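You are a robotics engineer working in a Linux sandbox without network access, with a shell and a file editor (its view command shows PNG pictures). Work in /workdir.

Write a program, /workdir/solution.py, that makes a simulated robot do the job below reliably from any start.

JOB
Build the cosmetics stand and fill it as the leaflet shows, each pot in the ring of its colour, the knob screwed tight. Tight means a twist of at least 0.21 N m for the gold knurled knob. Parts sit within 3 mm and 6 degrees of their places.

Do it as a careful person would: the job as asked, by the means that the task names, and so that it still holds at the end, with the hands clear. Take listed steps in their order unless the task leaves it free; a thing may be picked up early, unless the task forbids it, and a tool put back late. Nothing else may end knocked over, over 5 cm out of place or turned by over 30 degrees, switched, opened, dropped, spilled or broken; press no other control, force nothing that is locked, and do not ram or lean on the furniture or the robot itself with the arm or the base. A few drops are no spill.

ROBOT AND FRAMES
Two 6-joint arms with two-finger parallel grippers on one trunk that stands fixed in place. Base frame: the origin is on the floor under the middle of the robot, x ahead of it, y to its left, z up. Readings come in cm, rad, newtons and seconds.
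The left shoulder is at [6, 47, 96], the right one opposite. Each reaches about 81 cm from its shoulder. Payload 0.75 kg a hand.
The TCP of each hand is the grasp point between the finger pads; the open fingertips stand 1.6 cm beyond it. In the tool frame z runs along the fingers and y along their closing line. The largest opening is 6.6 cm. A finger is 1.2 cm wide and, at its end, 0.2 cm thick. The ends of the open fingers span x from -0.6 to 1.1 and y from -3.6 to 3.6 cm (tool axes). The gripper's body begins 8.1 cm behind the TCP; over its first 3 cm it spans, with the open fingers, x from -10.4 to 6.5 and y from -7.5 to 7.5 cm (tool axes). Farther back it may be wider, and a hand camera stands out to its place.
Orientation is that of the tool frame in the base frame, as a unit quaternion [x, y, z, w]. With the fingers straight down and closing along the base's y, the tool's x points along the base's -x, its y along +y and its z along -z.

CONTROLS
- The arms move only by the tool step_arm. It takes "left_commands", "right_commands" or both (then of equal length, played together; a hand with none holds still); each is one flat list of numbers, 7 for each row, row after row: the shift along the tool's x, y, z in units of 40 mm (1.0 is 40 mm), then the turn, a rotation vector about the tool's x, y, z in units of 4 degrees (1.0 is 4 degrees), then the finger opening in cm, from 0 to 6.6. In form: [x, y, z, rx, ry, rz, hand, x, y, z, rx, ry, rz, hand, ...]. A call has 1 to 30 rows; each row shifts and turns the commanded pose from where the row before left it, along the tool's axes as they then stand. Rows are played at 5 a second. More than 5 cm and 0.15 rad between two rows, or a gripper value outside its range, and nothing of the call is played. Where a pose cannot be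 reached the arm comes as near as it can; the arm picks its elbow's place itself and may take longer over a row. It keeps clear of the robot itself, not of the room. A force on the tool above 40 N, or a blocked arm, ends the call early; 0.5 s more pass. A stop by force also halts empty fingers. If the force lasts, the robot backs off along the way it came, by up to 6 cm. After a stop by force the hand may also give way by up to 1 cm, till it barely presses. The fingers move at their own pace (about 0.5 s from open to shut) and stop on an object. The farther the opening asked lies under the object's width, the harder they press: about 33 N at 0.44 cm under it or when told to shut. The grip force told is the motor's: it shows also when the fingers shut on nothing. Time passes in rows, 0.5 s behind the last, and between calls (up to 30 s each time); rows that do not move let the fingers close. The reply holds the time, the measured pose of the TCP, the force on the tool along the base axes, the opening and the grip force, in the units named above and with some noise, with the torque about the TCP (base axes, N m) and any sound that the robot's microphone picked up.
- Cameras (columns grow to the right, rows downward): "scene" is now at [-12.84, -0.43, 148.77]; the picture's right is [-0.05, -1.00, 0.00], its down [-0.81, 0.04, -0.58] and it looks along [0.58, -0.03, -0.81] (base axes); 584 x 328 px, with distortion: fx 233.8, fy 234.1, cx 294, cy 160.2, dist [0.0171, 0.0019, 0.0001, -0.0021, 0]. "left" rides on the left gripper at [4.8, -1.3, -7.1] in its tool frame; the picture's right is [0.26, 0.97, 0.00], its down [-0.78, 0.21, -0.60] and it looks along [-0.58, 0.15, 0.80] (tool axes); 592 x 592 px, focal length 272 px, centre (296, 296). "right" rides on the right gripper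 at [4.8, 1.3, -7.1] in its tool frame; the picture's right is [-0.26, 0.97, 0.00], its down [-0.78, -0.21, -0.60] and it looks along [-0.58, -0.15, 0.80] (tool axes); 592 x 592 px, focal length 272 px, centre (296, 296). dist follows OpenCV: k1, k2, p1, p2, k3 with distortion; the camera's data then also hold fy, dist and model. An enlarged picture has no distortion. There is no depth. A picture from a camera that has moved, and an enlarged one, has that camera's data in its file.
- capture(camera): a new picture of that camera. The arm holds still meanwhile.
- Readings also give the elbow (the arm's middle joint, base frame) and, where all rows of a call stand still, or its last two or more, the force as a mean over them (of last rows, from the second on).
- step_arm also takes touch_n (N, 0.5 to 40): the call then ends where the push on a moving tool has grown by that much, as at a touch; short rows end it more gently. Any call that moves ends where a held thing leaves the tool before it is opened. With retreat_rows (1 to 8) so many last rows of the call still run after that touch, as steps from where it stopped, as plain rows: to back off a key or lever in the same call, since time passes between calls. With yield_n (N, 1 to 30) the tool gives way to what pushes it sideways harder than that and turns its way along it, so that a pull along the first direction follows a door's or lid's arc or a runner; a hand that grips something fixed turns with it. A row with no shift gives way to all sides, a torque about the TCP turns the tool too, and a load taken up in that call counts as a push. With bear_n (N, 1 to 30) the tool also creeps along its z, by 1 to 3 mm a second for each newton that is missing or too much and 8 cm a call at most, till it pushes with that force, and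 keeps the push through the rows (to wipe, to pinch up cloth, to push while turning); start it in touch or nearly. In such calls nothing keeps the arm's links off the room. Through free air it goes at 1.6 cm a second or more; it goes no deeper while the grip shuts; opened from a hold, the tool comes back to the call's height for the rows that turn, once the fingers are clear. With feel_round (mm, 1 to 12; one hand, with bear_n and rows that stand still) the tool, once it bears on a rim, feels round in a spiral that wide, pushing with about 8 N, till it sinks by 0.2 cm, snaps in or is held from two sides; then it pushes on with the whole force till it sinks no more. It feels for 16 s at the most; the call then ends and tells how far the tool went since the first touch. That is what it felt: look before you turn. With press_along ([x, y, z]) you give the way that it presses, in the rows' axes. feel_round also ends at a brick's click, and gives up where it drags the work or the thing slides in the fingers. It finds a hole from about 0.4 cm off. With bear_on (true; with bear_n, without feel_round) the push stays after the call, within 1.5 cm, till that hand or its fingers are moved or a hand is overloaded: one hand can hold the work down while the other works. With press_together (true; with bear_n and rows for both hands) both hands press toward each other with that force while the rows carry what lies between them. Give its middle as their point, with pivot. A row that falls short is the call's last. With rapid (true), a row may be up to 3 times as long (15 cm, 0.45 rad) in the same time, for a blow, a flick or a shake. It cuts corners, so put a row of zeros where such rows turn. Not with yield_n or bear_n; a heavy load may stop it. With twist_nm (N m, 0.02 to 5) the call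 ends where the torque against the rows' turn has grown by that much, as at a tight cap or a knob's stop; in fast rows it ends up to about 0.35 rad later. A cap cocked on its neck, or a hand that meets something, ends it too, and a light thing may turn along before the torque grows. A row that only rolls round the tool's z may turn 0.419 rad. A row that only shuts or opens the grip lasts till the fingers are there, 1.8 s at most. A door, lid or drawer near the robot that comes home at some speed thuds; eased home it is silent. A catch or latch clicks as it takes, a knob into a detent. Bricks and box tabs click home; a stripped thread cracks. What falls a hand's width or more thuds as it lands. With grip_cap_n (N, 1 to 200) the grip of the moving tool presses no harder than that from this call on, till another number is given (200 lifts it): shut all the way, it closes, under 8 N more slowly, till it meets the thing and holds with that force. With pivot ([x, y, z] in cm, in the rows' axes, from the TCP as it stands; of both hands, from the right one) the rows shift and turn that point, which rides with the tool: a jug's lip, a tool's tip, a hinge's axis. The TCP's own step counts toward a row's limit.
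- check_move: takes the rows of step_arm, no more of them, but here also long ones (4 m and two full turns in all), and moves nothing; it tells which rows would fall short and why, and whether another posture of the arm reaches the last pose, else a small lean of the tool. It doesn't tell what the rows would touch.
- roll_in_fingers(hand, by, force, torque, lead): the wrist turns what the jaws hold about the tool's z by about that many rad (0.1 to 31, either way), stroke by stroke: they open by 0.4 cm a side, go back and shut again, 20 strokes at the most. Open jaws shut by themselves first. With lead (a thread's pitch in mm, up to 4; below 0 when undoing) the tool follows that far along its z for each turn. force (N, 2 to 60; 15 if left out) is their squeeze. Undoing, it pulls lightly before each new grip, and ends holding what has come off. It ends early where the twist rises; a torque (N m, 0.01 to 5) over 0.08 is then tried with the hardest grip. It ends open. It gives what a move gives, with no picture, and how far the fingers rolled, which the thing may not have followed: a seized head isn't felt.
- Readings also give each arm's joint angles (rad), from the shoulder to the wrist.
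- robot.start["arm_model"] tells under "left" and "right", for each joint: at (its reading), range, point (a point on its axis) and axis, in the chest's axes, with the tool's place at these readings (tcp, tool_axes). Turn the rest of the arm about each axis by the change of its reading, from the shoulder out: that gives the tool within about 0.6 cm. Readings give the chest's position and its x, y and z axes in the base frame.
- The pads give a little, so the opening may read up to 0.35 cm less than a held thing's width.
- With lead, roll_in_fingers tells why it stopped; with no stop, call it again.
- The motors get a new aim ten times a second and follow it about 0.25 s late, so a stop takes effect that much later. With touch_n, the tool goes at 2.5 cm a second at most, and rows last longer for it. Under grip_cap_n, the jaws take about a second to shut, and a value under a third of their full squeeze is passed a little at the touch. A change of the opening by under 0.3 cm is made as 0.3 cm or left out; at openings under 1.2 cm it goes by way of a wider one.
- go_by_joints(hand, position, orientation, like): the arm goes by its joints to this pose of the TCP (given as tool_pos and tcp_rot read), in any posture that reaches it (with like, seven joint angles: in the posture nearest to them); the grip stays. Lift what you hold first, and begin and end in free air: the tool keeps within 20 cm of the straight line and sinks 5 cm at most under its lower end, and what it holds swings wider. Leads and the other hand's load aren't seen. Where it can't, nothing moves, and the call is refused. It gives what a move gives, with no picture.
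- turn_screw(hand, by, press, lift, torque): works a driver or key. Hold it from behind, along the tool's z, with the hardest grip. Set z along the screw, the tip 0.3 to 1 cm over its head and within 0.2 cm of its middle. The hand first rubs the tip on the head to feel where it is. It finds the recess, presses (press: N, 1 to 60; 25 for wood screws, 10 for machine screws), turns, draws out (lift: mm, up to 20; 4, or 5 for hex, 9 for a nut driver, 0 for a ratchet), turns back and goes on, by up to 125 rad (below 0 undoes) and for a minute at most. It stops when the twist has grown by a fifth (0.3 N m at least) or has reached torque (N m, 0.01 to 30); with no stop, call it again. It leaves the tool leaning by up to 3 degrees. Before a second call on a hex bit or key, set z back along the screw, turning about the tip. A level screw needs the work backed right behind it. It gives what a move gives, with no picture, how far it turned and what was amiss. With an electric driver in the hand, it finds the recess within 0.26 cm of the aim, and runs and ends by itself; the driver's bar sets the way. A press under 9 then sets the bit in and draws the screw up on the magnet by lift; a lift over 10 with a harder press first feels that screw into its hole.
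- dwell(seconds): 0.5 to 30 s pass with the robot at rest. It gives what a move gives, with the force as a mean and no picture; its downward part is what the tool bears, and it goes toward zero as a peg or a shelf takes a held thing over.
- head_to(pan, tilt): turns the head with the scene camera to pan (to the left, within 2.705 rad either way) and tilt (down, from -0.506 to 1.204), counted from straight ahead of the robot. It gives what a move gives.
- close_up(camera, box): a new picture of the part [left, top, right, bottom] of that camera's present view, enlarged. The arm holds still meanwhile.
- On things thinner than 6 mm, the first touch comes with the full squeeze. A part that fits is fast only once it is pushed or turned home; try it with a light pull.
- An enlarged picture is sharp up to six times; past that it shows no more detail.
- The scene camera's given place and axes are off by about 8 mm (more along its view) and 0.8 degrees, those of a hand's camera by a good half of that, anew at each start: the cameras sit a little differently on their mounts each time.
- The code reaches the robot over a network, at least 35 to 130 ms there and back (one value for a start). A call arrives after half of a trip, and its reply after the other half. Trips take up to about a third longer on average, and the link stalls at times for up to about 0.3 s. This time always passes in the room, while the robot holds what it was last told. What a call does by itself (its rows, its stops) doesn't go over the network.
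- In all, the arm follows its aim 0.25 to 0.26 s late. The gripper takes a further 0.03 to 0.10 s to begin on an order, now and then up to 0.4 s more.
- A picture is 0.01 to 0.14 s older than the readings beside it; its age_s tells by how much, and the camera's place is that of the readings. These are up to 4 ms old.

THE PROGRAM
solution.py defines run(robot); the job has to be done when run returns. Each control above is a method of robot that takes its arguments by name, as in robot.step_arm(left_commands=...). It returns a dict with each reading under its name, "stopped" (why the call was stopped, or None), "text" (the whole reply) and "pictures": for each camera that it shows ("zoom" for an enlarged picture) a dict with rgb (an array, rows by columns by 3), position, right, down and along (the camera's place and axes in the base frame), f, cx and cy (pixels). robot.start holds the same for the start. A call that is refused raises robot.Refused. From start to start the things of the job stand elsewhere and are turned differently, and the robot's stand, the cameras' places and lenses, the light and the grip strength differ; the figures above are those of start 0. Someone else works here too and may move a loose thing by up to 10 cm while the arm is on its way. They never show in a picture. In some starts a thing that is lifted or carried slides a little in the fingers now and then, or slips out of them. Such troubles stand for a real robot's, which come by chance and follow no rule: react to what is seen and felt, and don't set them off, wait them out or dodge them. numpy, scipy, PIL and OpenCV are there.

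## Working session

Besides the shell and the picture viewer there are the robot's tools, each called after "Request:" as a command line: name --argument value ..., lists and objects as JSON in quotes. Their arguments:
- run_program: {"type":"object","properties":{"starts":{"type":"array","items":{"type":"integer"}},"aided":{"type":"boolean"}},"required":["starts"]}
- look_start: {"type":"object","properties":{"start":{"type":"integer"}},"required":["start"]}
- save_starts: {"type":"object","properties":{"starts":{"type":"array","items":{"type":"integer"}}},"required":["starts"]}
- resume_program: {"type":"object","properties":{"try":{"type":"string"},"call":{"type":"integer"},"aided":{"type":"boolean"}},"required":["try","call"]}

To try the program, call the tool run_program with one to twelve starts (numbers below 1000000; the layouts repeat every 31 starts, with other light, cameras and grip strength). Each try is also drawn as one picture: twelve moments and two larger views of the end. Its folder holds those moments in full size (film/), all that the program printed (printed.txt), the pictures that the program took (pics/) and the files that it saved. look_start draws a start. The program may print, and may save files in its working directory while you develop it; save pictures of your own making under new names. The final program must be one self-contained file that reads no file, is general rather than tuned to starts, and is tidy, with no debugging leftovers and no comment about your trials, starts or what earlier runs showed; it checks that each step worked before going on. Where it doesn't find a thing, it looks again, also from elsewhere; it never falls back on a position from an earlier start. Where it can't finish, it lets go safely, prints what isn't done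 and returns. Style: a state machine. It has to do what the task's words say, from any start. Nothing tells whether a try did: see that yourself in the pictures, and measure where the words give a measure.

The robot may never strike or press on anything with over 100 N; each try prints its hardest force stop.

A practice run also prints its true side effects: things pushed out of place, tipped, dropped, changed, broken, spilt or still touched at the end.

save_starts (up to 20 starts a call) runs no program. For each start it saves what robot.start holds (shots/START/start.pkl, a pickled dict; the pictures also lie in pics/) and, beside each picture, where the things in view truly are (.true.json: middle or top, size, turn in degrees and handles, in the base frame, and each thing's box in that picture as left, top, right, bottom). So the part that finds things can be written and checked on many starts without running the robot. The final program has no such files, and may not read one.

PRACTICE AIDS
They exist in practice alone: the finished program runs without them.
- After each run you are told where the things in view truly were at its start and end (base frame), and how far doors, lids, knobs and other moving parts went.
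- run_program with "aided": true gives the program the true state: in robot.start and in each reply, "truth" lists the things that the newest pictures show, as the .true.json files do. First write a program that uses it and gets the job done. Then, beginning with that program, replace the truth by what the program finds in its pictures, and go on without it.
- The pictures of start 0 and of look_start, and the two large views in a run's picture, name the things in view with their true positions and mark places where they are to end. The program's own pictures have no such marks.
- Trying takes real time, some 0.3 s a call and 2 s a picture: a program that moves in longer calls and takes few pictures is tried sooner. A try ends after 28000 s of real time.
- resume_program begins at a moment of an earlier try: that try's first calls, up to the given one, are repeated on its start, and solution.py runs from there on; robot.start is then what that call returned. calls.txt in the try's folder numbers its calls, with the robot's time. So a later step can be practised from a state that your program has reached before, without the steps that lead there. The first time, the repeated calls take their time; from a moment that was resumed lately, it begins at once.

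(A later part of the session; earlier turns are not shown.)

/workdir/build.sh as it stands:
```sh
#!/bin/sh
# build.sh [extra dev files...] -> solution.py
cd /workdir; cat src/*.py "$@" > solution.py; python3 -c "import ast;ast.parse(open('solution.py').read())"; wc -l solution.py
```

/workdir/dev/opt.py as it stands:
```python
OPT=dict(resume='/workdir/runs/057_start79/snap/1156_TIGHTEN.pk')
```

Request:
resume_program --try "057_start79" --call 1156

```text
start 79: the program ran to its end; ended at 1612 s after 37 calls; force stops 0; side effects: none; picture: runs/058_start79/film.png
truly, at the start (base frame, cm): cream stand foot middle [53.2, -1.3, 85.3], turned 79.0 degrees; grooved cream column middle [51.8, 22.0, 78.5], turned -116.0 degrees; small green pot middle [33.9, -24.5, 76.1], turned 38.0 degrees; pink divider middle [60.0, -14.2, 78.0], turned 0.0 degrees; red lipstick middle [42.2, -35.8, 78.6], turned -41.0 degrees; small blue pot middle [54.0, -35.4, 77.1], turned -5.0 degrees; pink divider middle [60.0, -18.2, 78.0], turned 0.0 degrees; red lipstick middle [48.5, -34.3, 78.6], turned 68.0 degrees; small yellow pot middle [34.2, 10.0, 76.6], turned -180.0 degrees; pink divider middle [60.0, -22.2, 78.0], turned 0.0 degrees; red lipstick middle [54.4, -44.2, 77.6], turned -11.0 degrees; small purple pot middle [40.8, -21.1, 77.1], turned -54.0 degrees; pink divider middle [60.0, -26.2, 78.0], turned 0.0 degrees; red lipstick middle [40.4, -28.6, 78.6], turned -52.0 degrees; cream lipstick tray middle [58.8, 35.4, 76.3], turned -14.0 degrees; gold spacer middle [64.9, 14.6, 78.3], turned 8.0 degrees
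truly, at the end (base frame, cm): cream stand foot middle [43.7, -17.3, 85.3], turned -125.0 degrees; grooved cream column middle [43.6, -17.3, 79.5], turned 146.0 degrees; pink divider middle [39.4, -14.3, 79.0], turned -35.0 degrees; red lipstick middle [42.8, -12.3, 87.1], turned 164.0 degrees; pink divider middle [46.6, -13.0, 79.0], turned -125.0 degrees; red lipstick middle [44.5, -22.2, 87.1], turned 19.0 degrees; small yellow pot middle [42.7, -11.6, 78.1], turned 40.0 degrees; red lipstick middle [38.7, -18.2, 87.1], turned -17.0 degrees; small purple pot middle [38.1, -18.2, 78.1], turned 106.0 degrees; pink divider middle [40.7, -21.5, 79.0], turned 56.0 degrees; cream lipstick tray middle [43.6, -17.3, 84.3], turned -125.0 degrees; gold spacer middle [43.6, -17.3, 88.9], turned -32.0 degrees; pink top dish middle [43.7, -17.3, 93.0], turned -139.0 degrees; white knob washer middle [43.7, -17.4, 94.0], turned -65.0 degrees; gold knurled knob middle [43.7, -17.3, 95.5], turned 75.0 degrees
done
```

```bash
cd /workdir; cut -c1-170 runs/058_start79/trace.txt
```

```text
resumed /workdir/runs/057_start79/snap/1156_TIGHTEN.pk time 1578.1
TIGHTEN c1156 t1578 real2127 
   roll c1157 t1579 0.04 {} True q 0.03 twist 0.23 F [-3.0, -3.0, 1.0] h 0.01 
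   roll c1158 t1580 0.08 {} True q 0.07 twist 0.23 F [-4.0, -5.0, -1.0] h 0.01 
   roll c1159 t1581 0.12 {} True q 0.11 twist 0.2 F [5.0, 4.0, 4.0] h 0.0 
   roll c1160 t1582 0.16 {} True q 0.15 twist 0.28 F [4.0, 4.0, 4.0] h 0.0 
   roll c1161 t1583 0.2 {} True q 0.19 twist 0.17 F [3.0, 3.0, 5.0] h 0.0 
   roll c1162 t1584 0.24 {} True q 0.23 twist 0.3 F [-1.0, -1.0, 1.0] h -0.03 
   roll c1163 t1585 0.28 {} True q 0.28 twist 0.15 F [4.0, 3.0, 5.0] h -0.03 
   roll c1164 t1586 0.32 {} True q 0.33 twist 0.15 F [3.0, 3.0, 5.0] h -0.02 
   roll c1165 t1587 0.36 {} True q 0.36 twist 0.18 F [0.0, 1.0, 3.0] h -0.02 
   roll c1166 t1588 0.4 {} True q 0.4 twist 0.14 F [-1.0, 0.0, 3.0] h -0.02 
   roll c1167 t1589 0.44 {} True q 0.43 twist 0.17 F [-2.0, -0.0, 2.0] h -0.02 
   roll c1168 t1590 0.48 {} True q 0.47 twist 0.21 F [0.0, 1.0, 1.0] h -0.03 
   roll c1169 t1591 0.52 {} True q 0.51 twist 0.19 F [-4.0, -2.0, 0.0] h -0.03 
   roll c1170 t1592 0.56 {} True q 0.56 twist 0.14 F [-3.0, 0.0, 2.0] h -0.04 
   roll c1171 t1592 0.6 {} True q 0.59 twist 0.25 F [-8.0, -5.0, -0.0] h -0.02 
   grip 6.6 -> 6.59 0.0 tool moved [0.36, -0.35, 0.01]
   roll c1173 t1594 0.0 {} True q 0.03 twist -0.01 F [-8.0, -6.0, -2.0] h  
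   fit001 foot m0.74 n1337 moved [0.19, 0.22, -0.02] [0.0, 0.1, -1.2] doubt mm [0.12, 0.16, 0.06]
   fit002 knob m0.66 n475 moved [-0.02, 0.05, 0.02] [0.0, 0.0, 0.0] doubt mm [0.07, 0.04, 0.13]
   settle True rounds 2 miss [-0.03, -0.05, -0.13] [0.1, 0.4, -0.1]
   grip 0.0 -> 2.84 25.0 tool moved [-0.03, 0.04, -0.02]
   roll c1179 t1601 0.04 {} True q 0.03 twist 0.23 F [1.0, 1.0, 5.0] h -0.02 
   roll c1180 t1602 0.08 {} True q 0.06 twist 0.31 F [-2.0, -2.0, 3.0] h -0.03 
   roll c1181 t1603 0.12 {} True q 0.1 twist 0.32 F [2.0, 2.0, 7.0] h -0.05 
   roll c1182 t1604 0.16 {} True q 0.14 twist 0.35 F [-2.0, -3.0, 3.0] h -0.04 
RELEASE c1182 t1604 real2212 
   grip 4.6 -> 4.64 0.1 tool moved [0.01, 0.04, -0.03]
   glide c1184 [-0.04, 0.3, 7.69] got [-0.3, 0.35, 7.46] F [-12.0, -11.0, -6.0] w 4.64 
   fit003 foot m0.74 n1425 moved [-0.02, -0.01, 0.04] [0.0, 0.0, -0.4] doubt mm [0.17, 0.15, 0.1]
   fit004 knob m0.71 n390 moved [-0.04, 0.03, 0.05] [-0.5, -0.0, -0.0] doubt mm [0.1, 0.06, 0.33]
   fit005 knob m0.71 n390 moved [-0.02, 0.05, 0.0] [-0.3, -0.0, -0.0] doubt mm [0.09, 0.05, 0.25]
SURVEY c1186 t1608 real2220 
FINISH c1193 t1612 real2227 
END c1193 t1612 real2227
```

```bash
cd /workdir && echo 'OPT={}' > dev/opt.py && ./build.sh && cp -r src /tmp/src_059 && cp solution.py /tmp/solution_059.py && grep -c 'hooks\|pickle' solution.py; tail -5 solution.py; df -h . | tail -1
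```

```text
2711 solution.py
0
        self.park()


def run(robot):
    Job(robot).run()
/dev/vda        252G   48G   34G  59% /
```

Request:
run_program --starts '[91,92,93,94,95,97,98,99,100,101,102,104]'

```text
start 91: the program ran to its end; ended at 1728 s after 1251 calls; force stops 0; side effects: none; picture: runs/059_start91/film.png
truly, at the start (base frame, cm): cream stand foot middle [50.4, 3.5, 85.3], turned -83.0 degrees; grooved cream column middle [27.9, -13.8, 77.5], turned -61.0 degrees; small green pot middle [35.4, -43.7, 76.1], turned 72.0 degrees; pink divider middle [55.0, -14.2, 78.0], turned 0.0 degrees; red lipstick middle [45.7, -47.1, 75.0], turned -159.0 degrees; small blue pot middle [31.4, -20.5, 77.1], turned -68.0 degrees; pink divider middle [55.0, -18.2, 78.0], turned 0.0 degrees; red lipstick middle [48.1, -27.7, 78.6], turned 69.0 degrees; small yellow pot middle [33.4, 5.0, 77.1], turned -106.0 degrees; pink divider middle [55.0, -22.2, 78.0], turned 0.0 degrees; red lipstick middle [40.3, -41.9, 75.0], turned 165.0 degrees; small purple pot middle [52.8, -44.2, 76.1], turned -121.0 degrees; pink divider middle [55.0, -26.2, 78.0], turned 0.0 degrees; red lipstick middle [28.8, -27.8, 77.6], turned 172.0 degrees; cream lipstick tray middle [57.2, 37.2, 76.3], turned -167.0 degrees; gold spacer middle [27.7, 25.3, 75.0], turned 90.0 degrees
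truly, at the end (base frame, cm): cream stand foot middle [36.9, -9.3, 85.3], turned 120.0 degrees; grooved cream column middle [36.9, -9.3, 79.5], turned 29.0 degrees; small green pot middle [31.4, -7.8, 78.1], turned 148.0 degrees; pink divider middle [41.3, -6.7, 79.0], turned -149.0 degrees; red lipstick middle [38.5, -4.5, 87.1], turned -7.0 degrees; small blue pot middle [35.5, -14.8, 78.1], turned 83.0 degrees; pink divider middle [34.4, -4.8, 79.0], turned -59.0 degrees; red lipstick middle [32.2, -7.7, 87.1], turned -41.0 degrees; pink divider middle [32.5, -11.8, 79.0], turned 30.0 degrees; red lipstick middle [41.7, -10.9, 87.1], turned 65.0 degrees; small purple pot middle [38.4, -3.8, 78.1], turned -136.0 degrees; pink divider middle [39.6, -13.9, 79.0], turned 120.0 degrees; red lipstick middle [35.3, -14.0, 87.1], turned -34.0 degrees; cream lipstick tray middle [36.9, -9.3, 84.3], turned -154.0 degrees; gold spacer middle [36.9, -9.3, 88.9], turned -90.0 degrees; pink top dish middle [36.9, -9.3, 93.0], turned 22.0 degrees
choose: there is no way to move the lipstick
pick: the knob is not well in the hand
done

start 92: the program ran to its end; ended at 1655 s after 1249 calls; force stops 0; side effects: none; picture: runs/059_start92/film.png
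truly, at the start (base frame, cm): cream stand foot middle [48.0, 10.8, 85.3], turned -90.0 degrees; grooved cream column middle [33.4, 20.2, 78.5], turned 75.0 degrees; small green pot middle [46.8, -20.8, 77.1], turned -79.0 degrees; pink divider middle [55.0, -4.2, 78.0], turned 0.0 degrees; red lipstick middle [37.9, -31.9, 77.6], turned 150.0 degrees; small blue pot middle [46.7, -27.2, 77.1], turned -54.0 degrees; pink divider middle [55.0, -8.2, 78.0], turned 0.0 degrees; red lipstick middle [39.6, -27.7, 78.6], turned -101.0 degrees; small yellow pot middle [28.2, -3.0, 76.1], turned 176.0 degrees; pink divider middle [55.0, -12.2, 78.0], turned 0.0 degrees; red lipstick middle [31.1, -27.1, 78.6], turned -59.0 degrees; small purple pot middle [26.6, -13.7, 76.0], turned 86.0 degrees; pink divider middle [55.0, -16.2, 78.0], turned 0.0 degrees; red lipstick middle [52.7, -21.8, 78.6], turned -104.0 degrees; cream lipstick tray middle [62.4, 43.8, 76.3], turned -151.0 degrees; gold spacer middle [57.0, 23.2, 78.3], turned 37.0 degrees
truly, at the end (base frame, cm): cream stand foot middle [38.2, 11.1, 85.3], turned -11.0 degrees; pink divider middle [33.2, 12.1, 79.0], turned -12.0 degrees; red lipstick middle [35.5, 15.2, 87.1], turned -58.0 degrees; small blue pot middle [35.1, 15.8, 78.1], turned -50.0 degrees; pink divider middle [39.2, 16.1, 79.0], turned -101.0 degrees; red lipstick middle [34.2, 8.3, 87.1], turned 70.0 degrees; small yellow pot middle [33.6, 7.9, 78.1], turned -105.0 degrees; pink divider middle [37.2, 6.0, 79.0], turned 79.0 degrees; red lipstick middle [41.1, 7.0, 87.1], turned -114.0 degrees; cream lipstick tray middle [38.3, 11.1, 84.3], turned 80.0 degrees; gold spacer middle [38.3, 11.1, 88.9], turned 5.0 degrees; pink top dish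 middle [38.3, 11.1, 93.0], turned -60.0 degrees; gold knurled knob middle [38.2, 11.1, 95.5], turned -77.0 degrees
pick: the hand does not get to the washer
done

start 93: the program ran to its end; ended at 1480 s after 1081 calls; force stops 0; side effects: none; picture: runs/059_start93/film.png
truly, at the start (base frame, cm): cream stand foot middle [53.0, 0.8, 85.3], turned -90.0 degrees; grooved cream column middle [33.5, -10.9, 77.5], turned -56.0 degrees; small green pot middle [42.1, -43.9, 76.1], turned -174.0 degrees; pink divider middle [60.0, -14.2, 78.0], turned 0.0 degrees; red lipstick middle [34.4, -23.0, 77.6], turned -51.0 degrees; small blue pot middle [39.8, -32.1, 77.1], turned -166.0 degrees; pink divider middle [60.0, -18.2, 78.0], turned 0.0 degrees; red lipstick middle [53.4, -21.6, 78.6], turned 158.0 degrees; small yellow pot middle [37.0, 1.3, 77.1], turned 24.0 degrees; pink divider middle [60.0, -22.2, 78.0], turned 0.0 degrees; red lipstick middle [62.3, -41.4, 77.6], turned 100.0 degrees; small purple pot middle [50.0, -28.5, 77.1], turned -101.0 degrees; pink divider middle [60.0, -26.2, 78.0], turned 0.0 degrees; red lipstick middle [42.0, -21.3, 78.6], turned -35.0 degrees; cream lipstick tray middle [64.0, 33.4, 76.3], turned 35.0 degrees; gold spacer middle [53.3, -11.7, 78.3], turned -80.0 degrees
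truly, at the end (base frame, cm): cream stand foot middle [43.6, -17.2, 85.3], turned -32.0 degrees; grooved cream column middle [43.6, -17.2, 79.5], turned 59.0 degrees; pink divider middle [46.3, -12.8, 79.0], turned -122.0 degrees; small blue pot middle [42.4, -11.6, 78.1], turned 176.0 degrees; pink divider middle [40.9, -21.5, 79.0], turned 58.0 degrees; red lipstick middle [38.7, -18.4, 87.1], turned -161.0 degrees; small yellow pot middle [38.1, -18.4, 78.1], turned 96.0 degrees; pink divider middle [39.3, -14.4, 79.0], turned -33.0 degrees; red lipstick middle [44.8, -22.0, 87.1], turned 145.0 degrees; small purple pot middle [44.9, -22.7, 78.1], turned 3.0 degrees; red lipstick middle [42.4, -12.3, 87.1], turned 171.0 degrees; cream lipstick tray middle [43.6, -17.2, 84.3], turned 59.0 degrees; gold spacer middle [43.6, -17.1, 88.9], turned -83.0 degrees; pink top dish middle [43.6, -17.1, 93.0], turned -141.0 degrees; gold knurled knob middle [43.6, -17.2, 95.5], turned 131.0 degrees
pick: the divider is not where it was
done

start 94: the program ran to its end; ended at 1471 s after 1082 calls; force stops 0; side effects: none; picture: runs/059_start94/film.png
truly, at the start (base frame, cm): cream stand foot middle [49.5, 9.1, 85.3], turned -91.0 degrees; grooved cream column middle [34.2, 5.2, 78.5], turned 78.0 degrees; small green pot middle [55.3, -34.0, 76.1], turned 126.0 degrees; pink divider middle [55.0, -4.2, 78.0], turned 0.0 degrees; red lipstick middle [60.2, -27.2, 78.6], turned -37.0 degrees; small blue pot middle [35.8, -31.7, 76.1], turned -104.0 degrees; pink divider middle [55.0, -8.2, 78.0], turned 0.0 degrees; red lipstick middle [45.2, -10.1, 78.6], turned -163.0 degrees; small yellow pot middle [27.3, 13.4, 76.1], turned 42.0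 degrees; pink divider middle [55.0, -12.2, 78.0], turned 0.0 degrees; red lipstick middle [29.7, -15.4, 77.6], turned 15.0 degrees; small purple pot middle [45.2, -32.2, 76.1], turned -124.0 degrees; pink divider middle [55.0, -16.2, 78.0], turned 0.0 degrees; red lipstick middle [28.9, -10.4, 77.6], turned 83.0 degrees; cream lipstick tray middle [60.3, 46.8, 76.3], turned 23.0 degrees; gold spacer middle [46.7, 38.0, 78.3], turned -116.0 degrees
truly, at the end (base frame, cm): cream stand foot middle [37.7, 10.0, 85.3], turned -12.0 degrees; pink divider middle [32.6, 11.0, 79.0], turned -12.0 degrees; red lipstick middle [34.6, 13.9, 87.1], turned -33.0 degrees; small blue pot middle [34.6, 14.8, 78.1], turned -86.0 degrees; red lipstick middle [40.7, 6.0, 87.1], turned 84.0 degrees; small yellow pot middle [32.9, 6.8, 78.1], turned 44.0 degrees; pink divider middle [36.5, 5.0, 79.0], turned 78.0 degrees; red lipstick middle [33.7, 7.0, 87.1], turned 40.0 degrees; pink divider middle [38.7, 15.0, 79.0], turned -102.0 degrees; cream lipstick tray middle [37.7, 10.0, 84.3], turned -98.0 degrees; pink top dish middle [37.6, 10.0, 93.0], turned 8.0 degrees; gold knurled knob middle [37.7, 10.0, 95.5], turned 145.0 degrees
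pick: the knob is not well in the hand
done

start 95: the program ran to its end; ended at 1539 s after 1128 calls; force stops 0; side effects: none; picture: runs/059_start95/film.png
truly, at the start (base frame, cm): cream stand foot middle [51.2, 2.1, 85.3], turned 2.0 degrees; grooved cream column middle [27.5, 29.4, 77.5], turned 82.0 degrees; small green pot middle [26.3, -29.6, 76.0], turned -93.0 degrees; pink divider middle [55.0, -9.2, 78.0], turned 0.0 degrees; red lipstick middle [59.1, -31.0, 78.6], turned -153.0 degrees; small blue pot middle [43.0, -28.9, 77.1], turned -54.0 degrees; pink divider middle [55.0, -13.2, 78.0], turned 0.0 degrees; red lipstick middle [43.7, -40.6, 77.6], turned 52.0 degrees; small yellow pot middle [28.9, -1.5, 76.6], turned -176.0 degrees; pink divider middle [55.0, -17.2, 78.0], turned 0.0 degrees; red lipstick middle [54.3, -37.2, 75.0], turned 178.0 degrees; small purple pot middle [44.9, -22.0, 77.1], turned -55.0 degrees; pink divider middle [55.0, -21.2, 78.0], turned 0.0 degrees; red lipstick middle [35.0, -24.4, 78.6], turned 148.0 degrees; cream lipstick tray middle [56.9, 41.3, 76.3], turned 105.0 degrees; gold spacer middle [40.0, 18.2, 78.3], turned 146.0 degrees
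truly, at the end (base frame, cm): cream stand foot middle [37.4, 8.4, 85.3], turned -162.0 degrees; small green pot middle [34.9, 3.2, 78.1], turned -142.0 degrees; red lipstick middle [32.9, 10.7, 87.1], turned -137.0 degrees; pink divider middle [35.7, 13.2, 79.0], turned -71.0 degrees; red lipstick middle [35.1, 3.9, 87.1], turned -139.0 degrees; pink divider middle [39.0, 3.6, 79.0], turned 108.0 degrees; small purple pot middle [32.3, 11.0, 78.1], turned 173.0 degrees; pink divider middle [32.6, 6.7, 79.0], turned 19.0 degrees; cream lipstick tray middle [37.4, 8.4, 84.3], turned 108.0 degrees; gold spacer middle [37.4, 8.3, 88.9], turned -94.0 degrees; pink top dish middle [37.4, 8.4, 93.0], turned 133.0 degrees; gold knurled knob middle [37.4, 8.4, 95.5], turned 26.0 degrees
done

start 97: the program ran to its end; ended at 1552 s after 1119 calls; force stops 0; side effects: none; picture: runs/059_start97/film.png
truly, at the start (base frame, cm): cream stand foot middle [48.0, 5.8, 85.3], turned -90.0 degrees; grooved cream column middle [56.9, 25.5, 78.5], turned 42.0 degrees; small green pot middle [42.2, -38.3, 76.1], turned -105.0 degrees; pink divider middle [55.0, -9.2, 78.0], turned 0.0 degrees; red lipstick middle [58.8, -30.1, 78.6], turned -18.0 degrees; small blue pot middle [32.1, -34.9, 76.6], turned -149.0 degrees; pink divider middle [55.0, -13.2, 78.0], turned 0.0 degrees; red lipstick middle [51.8, -31.7, 78.6], turned 171.0 degrees; small yellow pot middle [45.9, -9.3, 77.1], turned 84.0 degrees; pink divider middle [55.0, -17.2, 78.0], turned 0.0 degrees; red lipstick middle [49.1, -36.4, 77.6], turned -16.0 degrees; small purple pot middle [57.4, -37.3, 76.1], turned -94.0 degrees; pink divider middle [55.0, -21.2, 78.0], turned 0.0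 degrees; red lipstick middle [27.4, -27.9, 75.0], turned -90.0 degrees; cream lipstick tray middle [54.7, 39.9, 76.3], turned 115.0 degrees; gold spacer middle [29.7, 10.5, 77.3], turned 167.0 degrees
truly, at the end (base frame, cm): cream stand foot middle [37.8, -10.7, 85.3], turned -10.0 degrees; pink divider middle [38.7, -5.5, 79.0], turned -100.0 degrees; red lipstick middle [40.6, -14.7, 87.1], turned 18.0 degrees; small blue pot middle [34.5, -5.9, 78.1], turned -158.0 degrees; pink divider middle [42.8, -11.5, 79.0], turned 170.0 degrees; red lipstick middle [34.8, -6.6, 87.1], turned 173.0 degrees; small yellow pot middle [33.1, -13.9, 78.1], turned 135.0 degrees; pink divider middle [32.7, -9.8, 79.0], turned -10.0 degrees; red lipstick middle [33.6, -13.5, 87.1], turned -111.0 degrees; small purple pot middle [41.0, -15.3, 78.1], turned 2.0 degrees; pink divider middle [36.9, -15.7, 79.0], turned 80.0 degrees; red lipstick middle [41.8, -7.8, 87.1], turned -78.0 degrees; cream lipstick tray middle [37.7, -10.7, 84.3], turned 80.0 degrees; gold spacer middle [37.7, -10.7, 88.9], turned 171.0 degrees; pink top dish middle [37.7, -10.7, 93.0], turned 3.0 degrees; gold knurled knob middle [37.7, -10.7, 95.5], turned -83.0 degrees
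pick: the left arm stopped: stopped in row 7 (left hand): the held thing left the tool; the commanded pose is now the measured one
done

start 98: the program ran to its end; ended at 1390 s after 1059 calls; force stops 2, the hardest at 40 N; side effects: none; picture: runs/059_start98/film.png
truly, at the start (base frame, cm): cream stand foot middle [47.4, 0.7, 85.3], turned -178.0 degrees; grooved cream column middle [42.8, -13.4, 78.5], turned -172.0 degrees; small green pot middle [49.6, -42.1, 76.1], turned 147.0 degrees; pink divider middle [60.0, -14.2, 78.0], turned 0.0 degrees; red lipstick middle [62.5, -34.1, 78.6], turned -90.0 degrees; small blue pot middle [34.0, -36.4, 76.6], turned 25.0 degrees; pink divider middle [60.0, -18.2, 78.0], turned 0.0 degrees; red lipstick middle [43.5, -23.9, 78.6], turned -121.0 degrees; small yellow pot middle [33.6, 5.1, 76.1], turned 119.0 degrees; pink divider middle [60.0, -22.2, 78.0], turned 0.0 degrees; red lipstick middle [36.9, -28.8, 78.6], turned 58.0 degrees; small purple pot middle [37.7, -20.1, 77.1], turned 132.0 degrees; pink divider middle [60.0, -26.2, 78.0], turned 0.0 degrees; red lipstick middle [49.2, -29.1, 78.6], turned 142.0 degrees; cream lipstick tray middle [59.3, 33.9, 76.3], turned -144.0 degrees; gold spacer middle [31.8, 12.2, 77.3], turned 160.0 degrees
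truly, at the end (base frame, cm): cream stand foot middle [40.0, -14.1, 85.3], turned 24.0 degrees; small green pot middle [42.1, -8.7, 78.1], turned 155.0 degrees; pink divider middle [44.7, -11.9, 79.0], turned -156.0 degrees; red lipstick middle [38.1, -18.7, 87.1], turned -49.0 degrees; small blue pot middle [34.7, -11.9, 78.1], turned 119.0 degrees; pink divider middle [37.9, -9.2, 79.0], turned -67.0 degrees; red lipstick middle [44.6, -15.9, 87.1], turned 52.0 degrees; small yellow pot middle [37.9, -19.3, 78.1], turned -129.0 degrees; pink divider middle [42.0, -18.7, 79.0], turned 114.0 degrees; red lipstick middle [41.8, -9.4, 87.1], turned 121.0 degrees; pink divider middle [35.0, -16.2, 79.0], turned 24.0 degrees; red lipstick middle [35.3, -12.2, 87.1], turned -75.0 degrees; cream lipstick tray middle [39.9, -14.0, 84.3], turned 113.0 degrees; gold spacer middle [39.9, -14.0, 88.9], turned 145.0 degrees; pink top dish middle [39.9, -14.0, 93.0], turned -15.0 degrees; white knob washer middle [39.9, -14.0, 94.0], turned -67.0 degrees
haul: the right arm stopped: stopped in row 15 (right hand): the force on the tool passed its limit at 40 N (the readings are from after the stop); the commanded pose is now the measured one
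haul: the right arm stopped: stopped in row 25 (right hand): the force on the tool passed its limit at 40 N (the readings are from after the stop); the commanded pose is now the measured one
pick: the knob is not well in the hand
done

start 99: the program ran to its end; ended at 1543 s after 1121 calls; force stops 0; side effects: none; picture: runs/059_start99/film.png
truly, at the start (base frame, cm): cream stand foot middle [48.0, 5.8, 85.3], turned -90.0 degrees; grooved cream column middle [32.5, 23.5, 78.5], turned -24.0 degrees; small green pot middle [26.7, -22.6, 76.0], turned -87.0 degrees; pink divider middle [55.0, -9.2, 78.0], turned 0.0 degrees; red lipstick middle [39.9, -35.0, 77.6], turned -132.0 degrees; small blue pot middle [54.7, -30.9, 77.1], turned 72.0 degrees; pink divider middle [55.0, -13.2, 78.0], turned 0.0 degrees; red lipstick middle [30.0, -37.4, 75.0], turned 165.0 degrees; small yellow pot middle [33.0, 11.7, 77.1], turned 89.0 degrees; pink divider middle [55.0, -17.2, 78.0], turned 0.0 degrees; red lipstick middle [45.1, -27.4, 78.6], turned 80.0 degrees; small purple pot middle [50.4, -38.6, 76.1], turned 124.0 degrees; pink divider middle [55.0, -21.2, 78.0], turned 0.0 degrees; red lipstick middle [54.7, -26.1, 78.6], turned -90.0 degrees; cream lipstick tray middle [60.3, 41.0, 76.3], turned -33.0 degrees; gold spacer middle [54.8, 28.6, 78.3], turned 89.0 degrees
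truly, at the end (base frame, cm): cream stand foot middle [40.4, 9.5, 85.3], turned -11.0 degrees; pink divider middle [41.4, 14.5, 79.0], turned -101.0 degrees; red lipstick middle [37.4, 13.5, 87.1], turned 94.0 degrees; small blue pot middle [37.2, 14.2, 78.1], turned -74.0 degrees; small yellow pot middle [35.7, 6.3, 78.1], turned 111.0 degrees; pink divider middle [35.4, 10.5, 79.0], turned -11.0 degrees; red lipstick middle [43.3, 5.4, 87.1], turned -50.0 degrees; pink divider middle [39.4, 4.4, 79.0], turned 79.0 degrees; red lipstick middle [36.3, 6.5, 87.1], turned -84.0 degrees; cream lipstick tray middle [40.4, 9.5, 84.3], turned -99.0 degrees; gold spacer middle [40.3, 9.5, 88.9], turned 17.0 degrees; pink top dish middle [40.3, 9.5, 93.0], turned -19.0 degrees; gold knurled knob middle [40.4, 9.5, 95.5], turned 19.0 degrees
haul: the stand is not where it was
done

start 100: the program ran to its end; ended at 398 s after 225 calls; force stops 0; side effects: tiers column on the floor; picture: runs/059_start100/film.png
truly, at the start (base frame, cm): cream stand foot middle [43.0, 0.8, 85.3], turned -90.0 degrees; grooved cream column middle [23.9, 16.1, 77.5], turned -149.0 degrees; small green pot middle [40.9, -42.6, 76.1], turned -40.0 degrees; pink divider middle [50.0, -14.2, 78.0], turned 0.0 degrees; red lipstick middle [35.9, -20.6, 78.6], turned 92.0 degrees; small blue pot middle [40.9, -30.6, 77.1], turned -114.0 degrees; pink divider middle [50.0, -18.2, 78.0], turned 0.0 degrees; red lipstick middle [24.0, -34.7, 77.6], turned -82.0 degrees; small yellow pot middle [22.0, -2.8, 76.1], turned -14.0 degrees; pink divider middle [50.0, -22.2, 78.0], turned 0.0 degrees; red lipstick middle [49.3, -33.6, 78.6], turned 162.0 degrees; small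 purple pot middle [51.3, -40.7, 76.1], turned 148.0 degrees; pink divider middle [50.0, -26.2, 78.0], turned 0.0 degrees; red lipstick middle [32.7, -44.2, 77.6], turned -47.0 degrees; cream lipstick tray middle [56.1, 36.9, 76.3], turned -170.0 degrees; gold spacer middle [38.8, 23.9, 78.3], turned -166.0 degrees
truly, at the end (base frame, cm): cream stand foot middle [35.8, 1.7, 85.3], turned -89.0 degrees; small green pot middle [40.9, -42.6, 76.1], turned -40.0 degrees; pink divider middle [50.0, -14.2, 78.0], turned 0.0 degrees; red lipstick middle [35.9, -20.6, 78.6], turned 92.0 degrees; small blue pot middle [40.9, -30.6, 77.1], turned -114.0 degrees; pink divider middle [50.0, -18.2, 78.0], turned 0.0 degrees; red lipstick middle [24.0, -34.7, 77.6], turned -82.0 degrees; small yellow pot middle [22.0, -2.8, 76.1], turned -14.0 degrees; pink divider middle [50.0, -22.2, 78.0], turned 0.0 degrees; red lipstick middle [49.3, -33.6, 78.6], turned 162.0 degrees; small purple pot middle [51.3, -40.7, 76.1], turned 148.0 degrees; pink divider middle [50.0, -26.2, 78.0], turned 0.0 degrees; red lipstick middle [32.7, -44.2, 77.6], turned -47.0 degrees; cream lipstick tray middle [56.1, 36.9, 76.3], turned -170.0 degrees; gold spacer middle [38.8, 23.9, 78.3], turned -166.0 degrees; pink top dish middle [27.0, 29.9, 75.8], turned 164.0 degrees
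carry: the left arm stopped: stopped in row 19 (left hand): the held thing left the tool; the commanded pose is now the measured one
search: the column is not to be seen
search: the column is not to be seen
search: the column is not to be seen
not done: 1 x column, 1 x blue pot, 1 x purple pot, 1 x green pot, 1 x yellow pot, 4 x divider, 1 x tray, 4 x lipstick, 1 x spacer, 1 x dish, 1 x washer, 1 x knob

start 101: the program ran to its end; ended at 1688 s after 1236 calls; force stops 0; side effects: none; picture: runs/059_start101/film.png
truly, at the start (base frame, cm): cream stand foot middle [58.0, 5.8, 85.3], turned -90.0 degrees; grooved cream column middle [38.9, -2.0, 77.5], turned 91.0 degrees; small green pot middle [50.2, -15.3, 77.1], turned -76.0 degrees; pink divider middle [65.0, -9.2, 78.0], turned 0.0 degrees; red lipstick middle [54.1, -34.8, 77.6], turned 169.0 degrees; small blue pot middle [57.0, -17.0, 77.1], turned 81.0 degrees; pink divider middle [65.0, -13.2, 78.0], turned 0.0 degrees; red lipstick middle [58.9, -29.6, 78.6], turned 92.0 degrees; small yellow pot middle [38.7, -8.9, 76.1], turned -16.0 degrees; pink divider middle [65.0, -17.2, 78.0], turned 0.0 degrees; red lipstick middle [39.3, -15.2, 77.6], turned -119.0 degrees; small purple pot middle [45.5, -35.2, 76.6], turned -25.0 degrees; pink divider middle [65.0, -21.2, 78.0], turned 0.0 degrees; red lipstick middle [66.4, -40.4, 77.6], turned 131.0 degrees; cream lipstick tray middle [72.5, 37.7, 76.2], turned -102.0 degrees; gold spacer middle [39.5, 23.7, 77.3], turned 171.0 degrees
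truly, at the end (base frame, cm): cream stand foot middle [48.9, -21.3, 85.3], turned -7.0 degrees; grooved cream column middle [48.9, -21.2, 79.5], turned 173.0 degrees; small green pot middle [53.4, -17.7, 78.1], turned 53.0 degrees; pink divider middle [48.3, -26.3, 79.0], turned 83.0 degrees; red lipstick middle [45.8, -17.4, 87.1], turned 85.0 degrees; small blue pot middle [45.5, -16.7, 78.1], turned -51.0 degrees; pink divider middle [43.9, -20.6, 79.0], turned -7.0 degrees; red lipstick middle [52.1, -25.0, 87.1], turned 134.0 degrees; small yellow pot middle [44.5, -24.7, 78.1], turned 83.0 degrees; pink divider middle [54.0, -21.8, 79.0], turned 173.0 degrees; red lipstick middle [52.8, -18.0, 87.1], turned -113.0 degrees; pink divider middle [49.6, -16.1, 79.0], turned -97.0 degrees; red lipstick middle [45.1, -24.4, 87.1], turned 170.0 degrees; cream lipstick tray middle [49.0, -21.2, 84.3], turned 175.0 degrees; gold spacer middle [49.0, -21.2, 88.9], turned -71.0 degrees; pink top dish middle [49.0, -21.2, 93.0], turned 79.0 degrees
insert: the tray does not go in
done

start 102: the program ran to its end; ended at 1539 s after 1113 calls; force stops 0; side effects: none; picture: runs/059_start102/film.png
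truly, at the start (base frame, cm): cream stand foot middle [44.0, 12.3, 85.3], turned -90.0 degrees; grooved cream column middle [28.8, 28.3, 78.5], turned -139.0 degrees; small green pot middle [38.3, -18.0, 77.1], turned 36.0 degrees; pink divider middle [51.1, -2.7, 78.0], turned 0.0 degrees; red lipstick middle [27.8, -15.5, 78.6], turned 85.0 degrees; small blue pot middle [32.5, -32.5, 76.1], turned -159.0 degrees; pink divider middle [51.1, -6.7, 78.0], turned 0.0 degrees; red lipstick middle [27.7, -30.5, 75.0], turned 177.0 degrees; small yellow pot middle [27.8, 20.3, 77.1], turned 73.0 degrees; pink divider middle [51.1, -10.7, 78.0], turned 0.0 degrees; red lipstick middle [50.9, -31.6, 77.6], turned -26.0 degrees; small purple pot middle [41.7, -10.7, 77.1], turned -154.0 degrees; pink divider middle [51.1, -14.7, 78.0], turned 0.0 degrees; red lipstick middle [22.8, -23.1, 75.0], turned -88.0 degrees; cream lipstick tray middle [51.1, 45.7, 76.3], turned -155.0 degrees; gold spacer middle [28.1, 9.4, 78.3], turned -80.0 degrees
truly, at the end (base frame, cm): cream stand foot middle [33.3, 8.1, 85.3], turned -39.0 degrees; pink divider middle [29.2, 11.4, 79.0], turned -39.0 degrees; red lipstick middle [33.2, 13.2, 87.1], turned 86.0 degrees; small blue pot middle [32.7, 13.7, 78.1], turned 171.0 degrees; pink divider middle [36.5, 12.1, 79.0], turned -130.0 degrees; small yellow pot middle [27.6, 7.5, 78.1], turned -131.0 degrees; red lipstick middle [33.5, 3.2, 87.1], turned 111.0 degrees; small purple pot middle [33.9, 2.4, 78.1], turned -118.0 degrees; pink divider middle [30.1, 4.1, 79.0], turned 51.0 degrees; red lipstick middle [28.3, 8.0, 87.1], turned 79.0 degrees; cream lipstick tray middle [33.3, 8.1, 84.3], turned 47.0 degrees; pink top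 dish middle [33.3, 8.2, 93.0], turned 120.0 degrees; gold knurled knob middle [33.3, 8.1, 95.5], turned 99.0 degrees
haul: the left arm stopped: stopped in row 8 (left hand): the held thing left the tool; the commanded pose is now the measured one
pick: the blue pot is not well in the hand
release: the lipstick is not in its place
done

start 104: the program ran to its end; ended at 1643 s after 1213 calls; force stops 0; side effects: none; picture: runs/059_start104/film.png
truly, at the start (base frame, cm): cream stand foot middle [53.0, 0.8, 85.3], turned -90.0 degrees; grooved cream column middle [60.0, 23.6, 78.5], turned -155.0 degrees; small green pot middle [44.0, -27.6, 77.1], turned -90.0 degrees; pink divider middle [60.0, -14.2, 78.0], turned 0.0 degrees; red lipstick middle [49.5, -35.8, 78.6], turned -154.0 degrees; small blue pot middle [37.3, -40.3, 76.6], turned 116.0 degrees; pink divider middle [60.0, -18.2, 78.0], turned 0.0 degrees; red lipstick middle [49.7, -23.0, 78.6], turned -141.0 degrees; small yellow pot middle [49.2, -12.7, 77.1], turned 95.0 degrees; pink divider middle [60.0, -22.2, 78.0], turned 0.0 degrees; red lipstick middle [38.3, -29.2, 78.6], turned 105.0 degrees; small purple pot middle [36.9, -20.1, 77.1], turned -3.0 degrees; pink divider middle [60.0, -26.2, 78.0], turned 0.0 degrees; red lipstick middle [54.2, -39.6, 77.6], turned -10.0 degrees; cream lipstick tray middle [59.6, 37.5, 76.3], turned -99.0 degrees; gold spacer middle [53.6, 23.4, 78.3], turned 122.0 degrees
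truly, at the end (base frame, cm): cream stand foot middle [43.7, -15.7, 85.3], turned -27.0 degrees; grooved cream column middle [43.7, -15.7, 79.5], turned -22.0 degrees; red lipstick middle [39.0, -17.2, 87.1], turned 23.0 degrees; small blue pot middle [41.9, -10.2, 78.1], turned 73.0 degrees; pink divider middle [46.0, -10.9, 79.0], turned -118.0 degrees; small yellow pot middle [38.3, -17.4, 78.1], turned 127.0 degrees; pink divider middle [41.4, -20.3, 79.0], turned 62.0 degrees; pink divider middle [38.8, -13.3, 79.0], turned -28.0 degrees; red lipstick middle [42.1, -10.9, 87.1], turned 118.0 degrees; cream lipstick tray middle [43.7, -15.6, 84.3], turned -117.0 degrees; pink top dish middle [43.6, -15.6, 93.0], turned -170.0 degrees; gold knurled knob middle [34.1, -6.2, 75.6], turned -41.0 degrees
pick: the left arm stopped: stopped in row 1 (left hand): the held thing left the tool; the commanded pose is now the measured one
pick: the right arm stopped: stopped in row 2 (right hand): the held thing left the tool; the commanded pose is now the measured one
pick: the knob is not where it was
pick: the knob is not where it was
pick: the knob is not where it was
pick: the knob is not where it was
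pick: the knob is not where it was
not done: 1 x knob
```

```bash
cd /workdir; ls runs/059_start104/film runs/059_start100/film; cat runs/059_start104/printed.txt; ls runs/059_start104/pics | grep png | sort -n | tail -150 | tr '\n' ' '
```

```text
runs/059_start100/film:
00_0s.png
01_12s.png
02_42s.png
03_63s.png
04_89s.png
05_120s.png
06_142s.png
07_183s.png
08_227s.png
09_271s.png
10_339s.png
11_398s.png

runs/059_start104/film:
00_0s.png
01_47s.png
02_96s.png
03_146s.png
04_241s.png
05_385s.png
06_592s.png
07_770s.png
08_953s.png
09_1114s.png
10_1383s.png
11_1643s.png
pick: the left arm stopped: stopped in row 1 (left hand): the held thing left the tool; the commanded pose is now the measured one
pick: the right arm stopped: stopped in row 2 (right hand): the held thing left the tool; the commanded pose is now the measured one
pick: the knob is not where it was
pick: the knob is not where it was
pick: the knob is not where it was
pick: the knob is not where it was
pick: the knob is not where it was
not done: 1 x knob
889_right.png 890_zoom.png 898_right.png 899_zoom.png 902_right.png 903_zoom.png 911_right.png 912_zoom.png 920_right.png 921_zoom.png 927_right.png 928_zoom.png 931_right.png 932_zoom.png 936_right.png 937_zoom.png 940_zoom.png 941_zoom.png 942_zoom.png 943_zoom.png 944_zoom.png 945_zoom.png 947_zoom.png 958_left.png 959_zoom.png 967_left.png 968_zoom.png 971_left.png 972_zoom.png 982_left.png 983_zoom.png 986_zoom.png 987_zoom.png 988_zoom.png 989_zoom.png 990_zoom.png 991_zoom.png 993_zoom.png 1007_zoom.png 1008_zoom.png 1009_zoom.png 1010_zoom.png 1011_zoom.png 1012_zoom.png 1014_zoom.png 1024_left.png 1025_zoom.png 1032_left.png 1033_zoom.png 1035_left.png 1036_zoom.png 1038_left.png 1039_zoom.png 1046_left.png 1047_zoom.png 1049_zoom.png 1050_zoom.png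 1051_zoom.png 1052_zoom.png 1053_zoom.png 1054_zoom.png 1056_zoom.png 1067_left.png 1068_zoom.png 1074_left.png 1075_zoom.png 1078_left.png 1079_zoom.png 1083_left.png 1084_zoom.png 1087_zoom.png 1088_zoom.png 1089_zoom.png 1090_zoom.png 1091_zoom.png 1092_zoom.png 1094_left.png 1116_left.png 1119_zoom.png 1120_zoom.png 1121_zoom.png 1122_zoom.png 1123_zoom.png 1124_zoom.png 1126_zoom.png 1140_left.png 1141_zoom.png 1149_left.png 1150_zoom.png 1153_zoom.png 1154_zoom.png 1155_zoom.png 1156_zoom.png 1157_zoom.png 1158_zoom.png 1160_zoom.png 1174_zoom.png 1175_zoom.png 1176_zoom.png 1177_zoom.png 1178_zoom.png 1179_zoom.png 1182_zoom.png 1183_left.png 1190_zoom.png 1191_zoom.png 1192_zoom.png 1193_zoom.png 1194_zoom.png 1195_zoom.png 1198_right.png 1211_right.png 1213_zoom.png 1214_zoom.png 1215_zoom.png 1216_zoom.png 1217_zoom.png 1218_zoom.png 1220_zoom.png 1221_left.png 1227_zoom.png 1228_zoom.png 1229_zoom.png 1230_zoom.png 1231_zoom.png 1232_zoom.png 1234_zoom.png 1235_left.png 1241_zoom.png 1242_zoom.png 1243_zoom.png 1244_zoom.png 1245_zoom.png 1246_zoom.png 1249_zoom.png 1250_left.png 1257_zoom.png 1258_zoom.png 1259_zoom.png 1260_zoom.png 1261_zoom.png 1262_zoom.png 1265_zoom.png 1266_right.png 1272_zoom.png 1273_zoom.png 1274_zoom.png 1275_zoom.png 1276_zoom.png 1277_zoom.png 
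```

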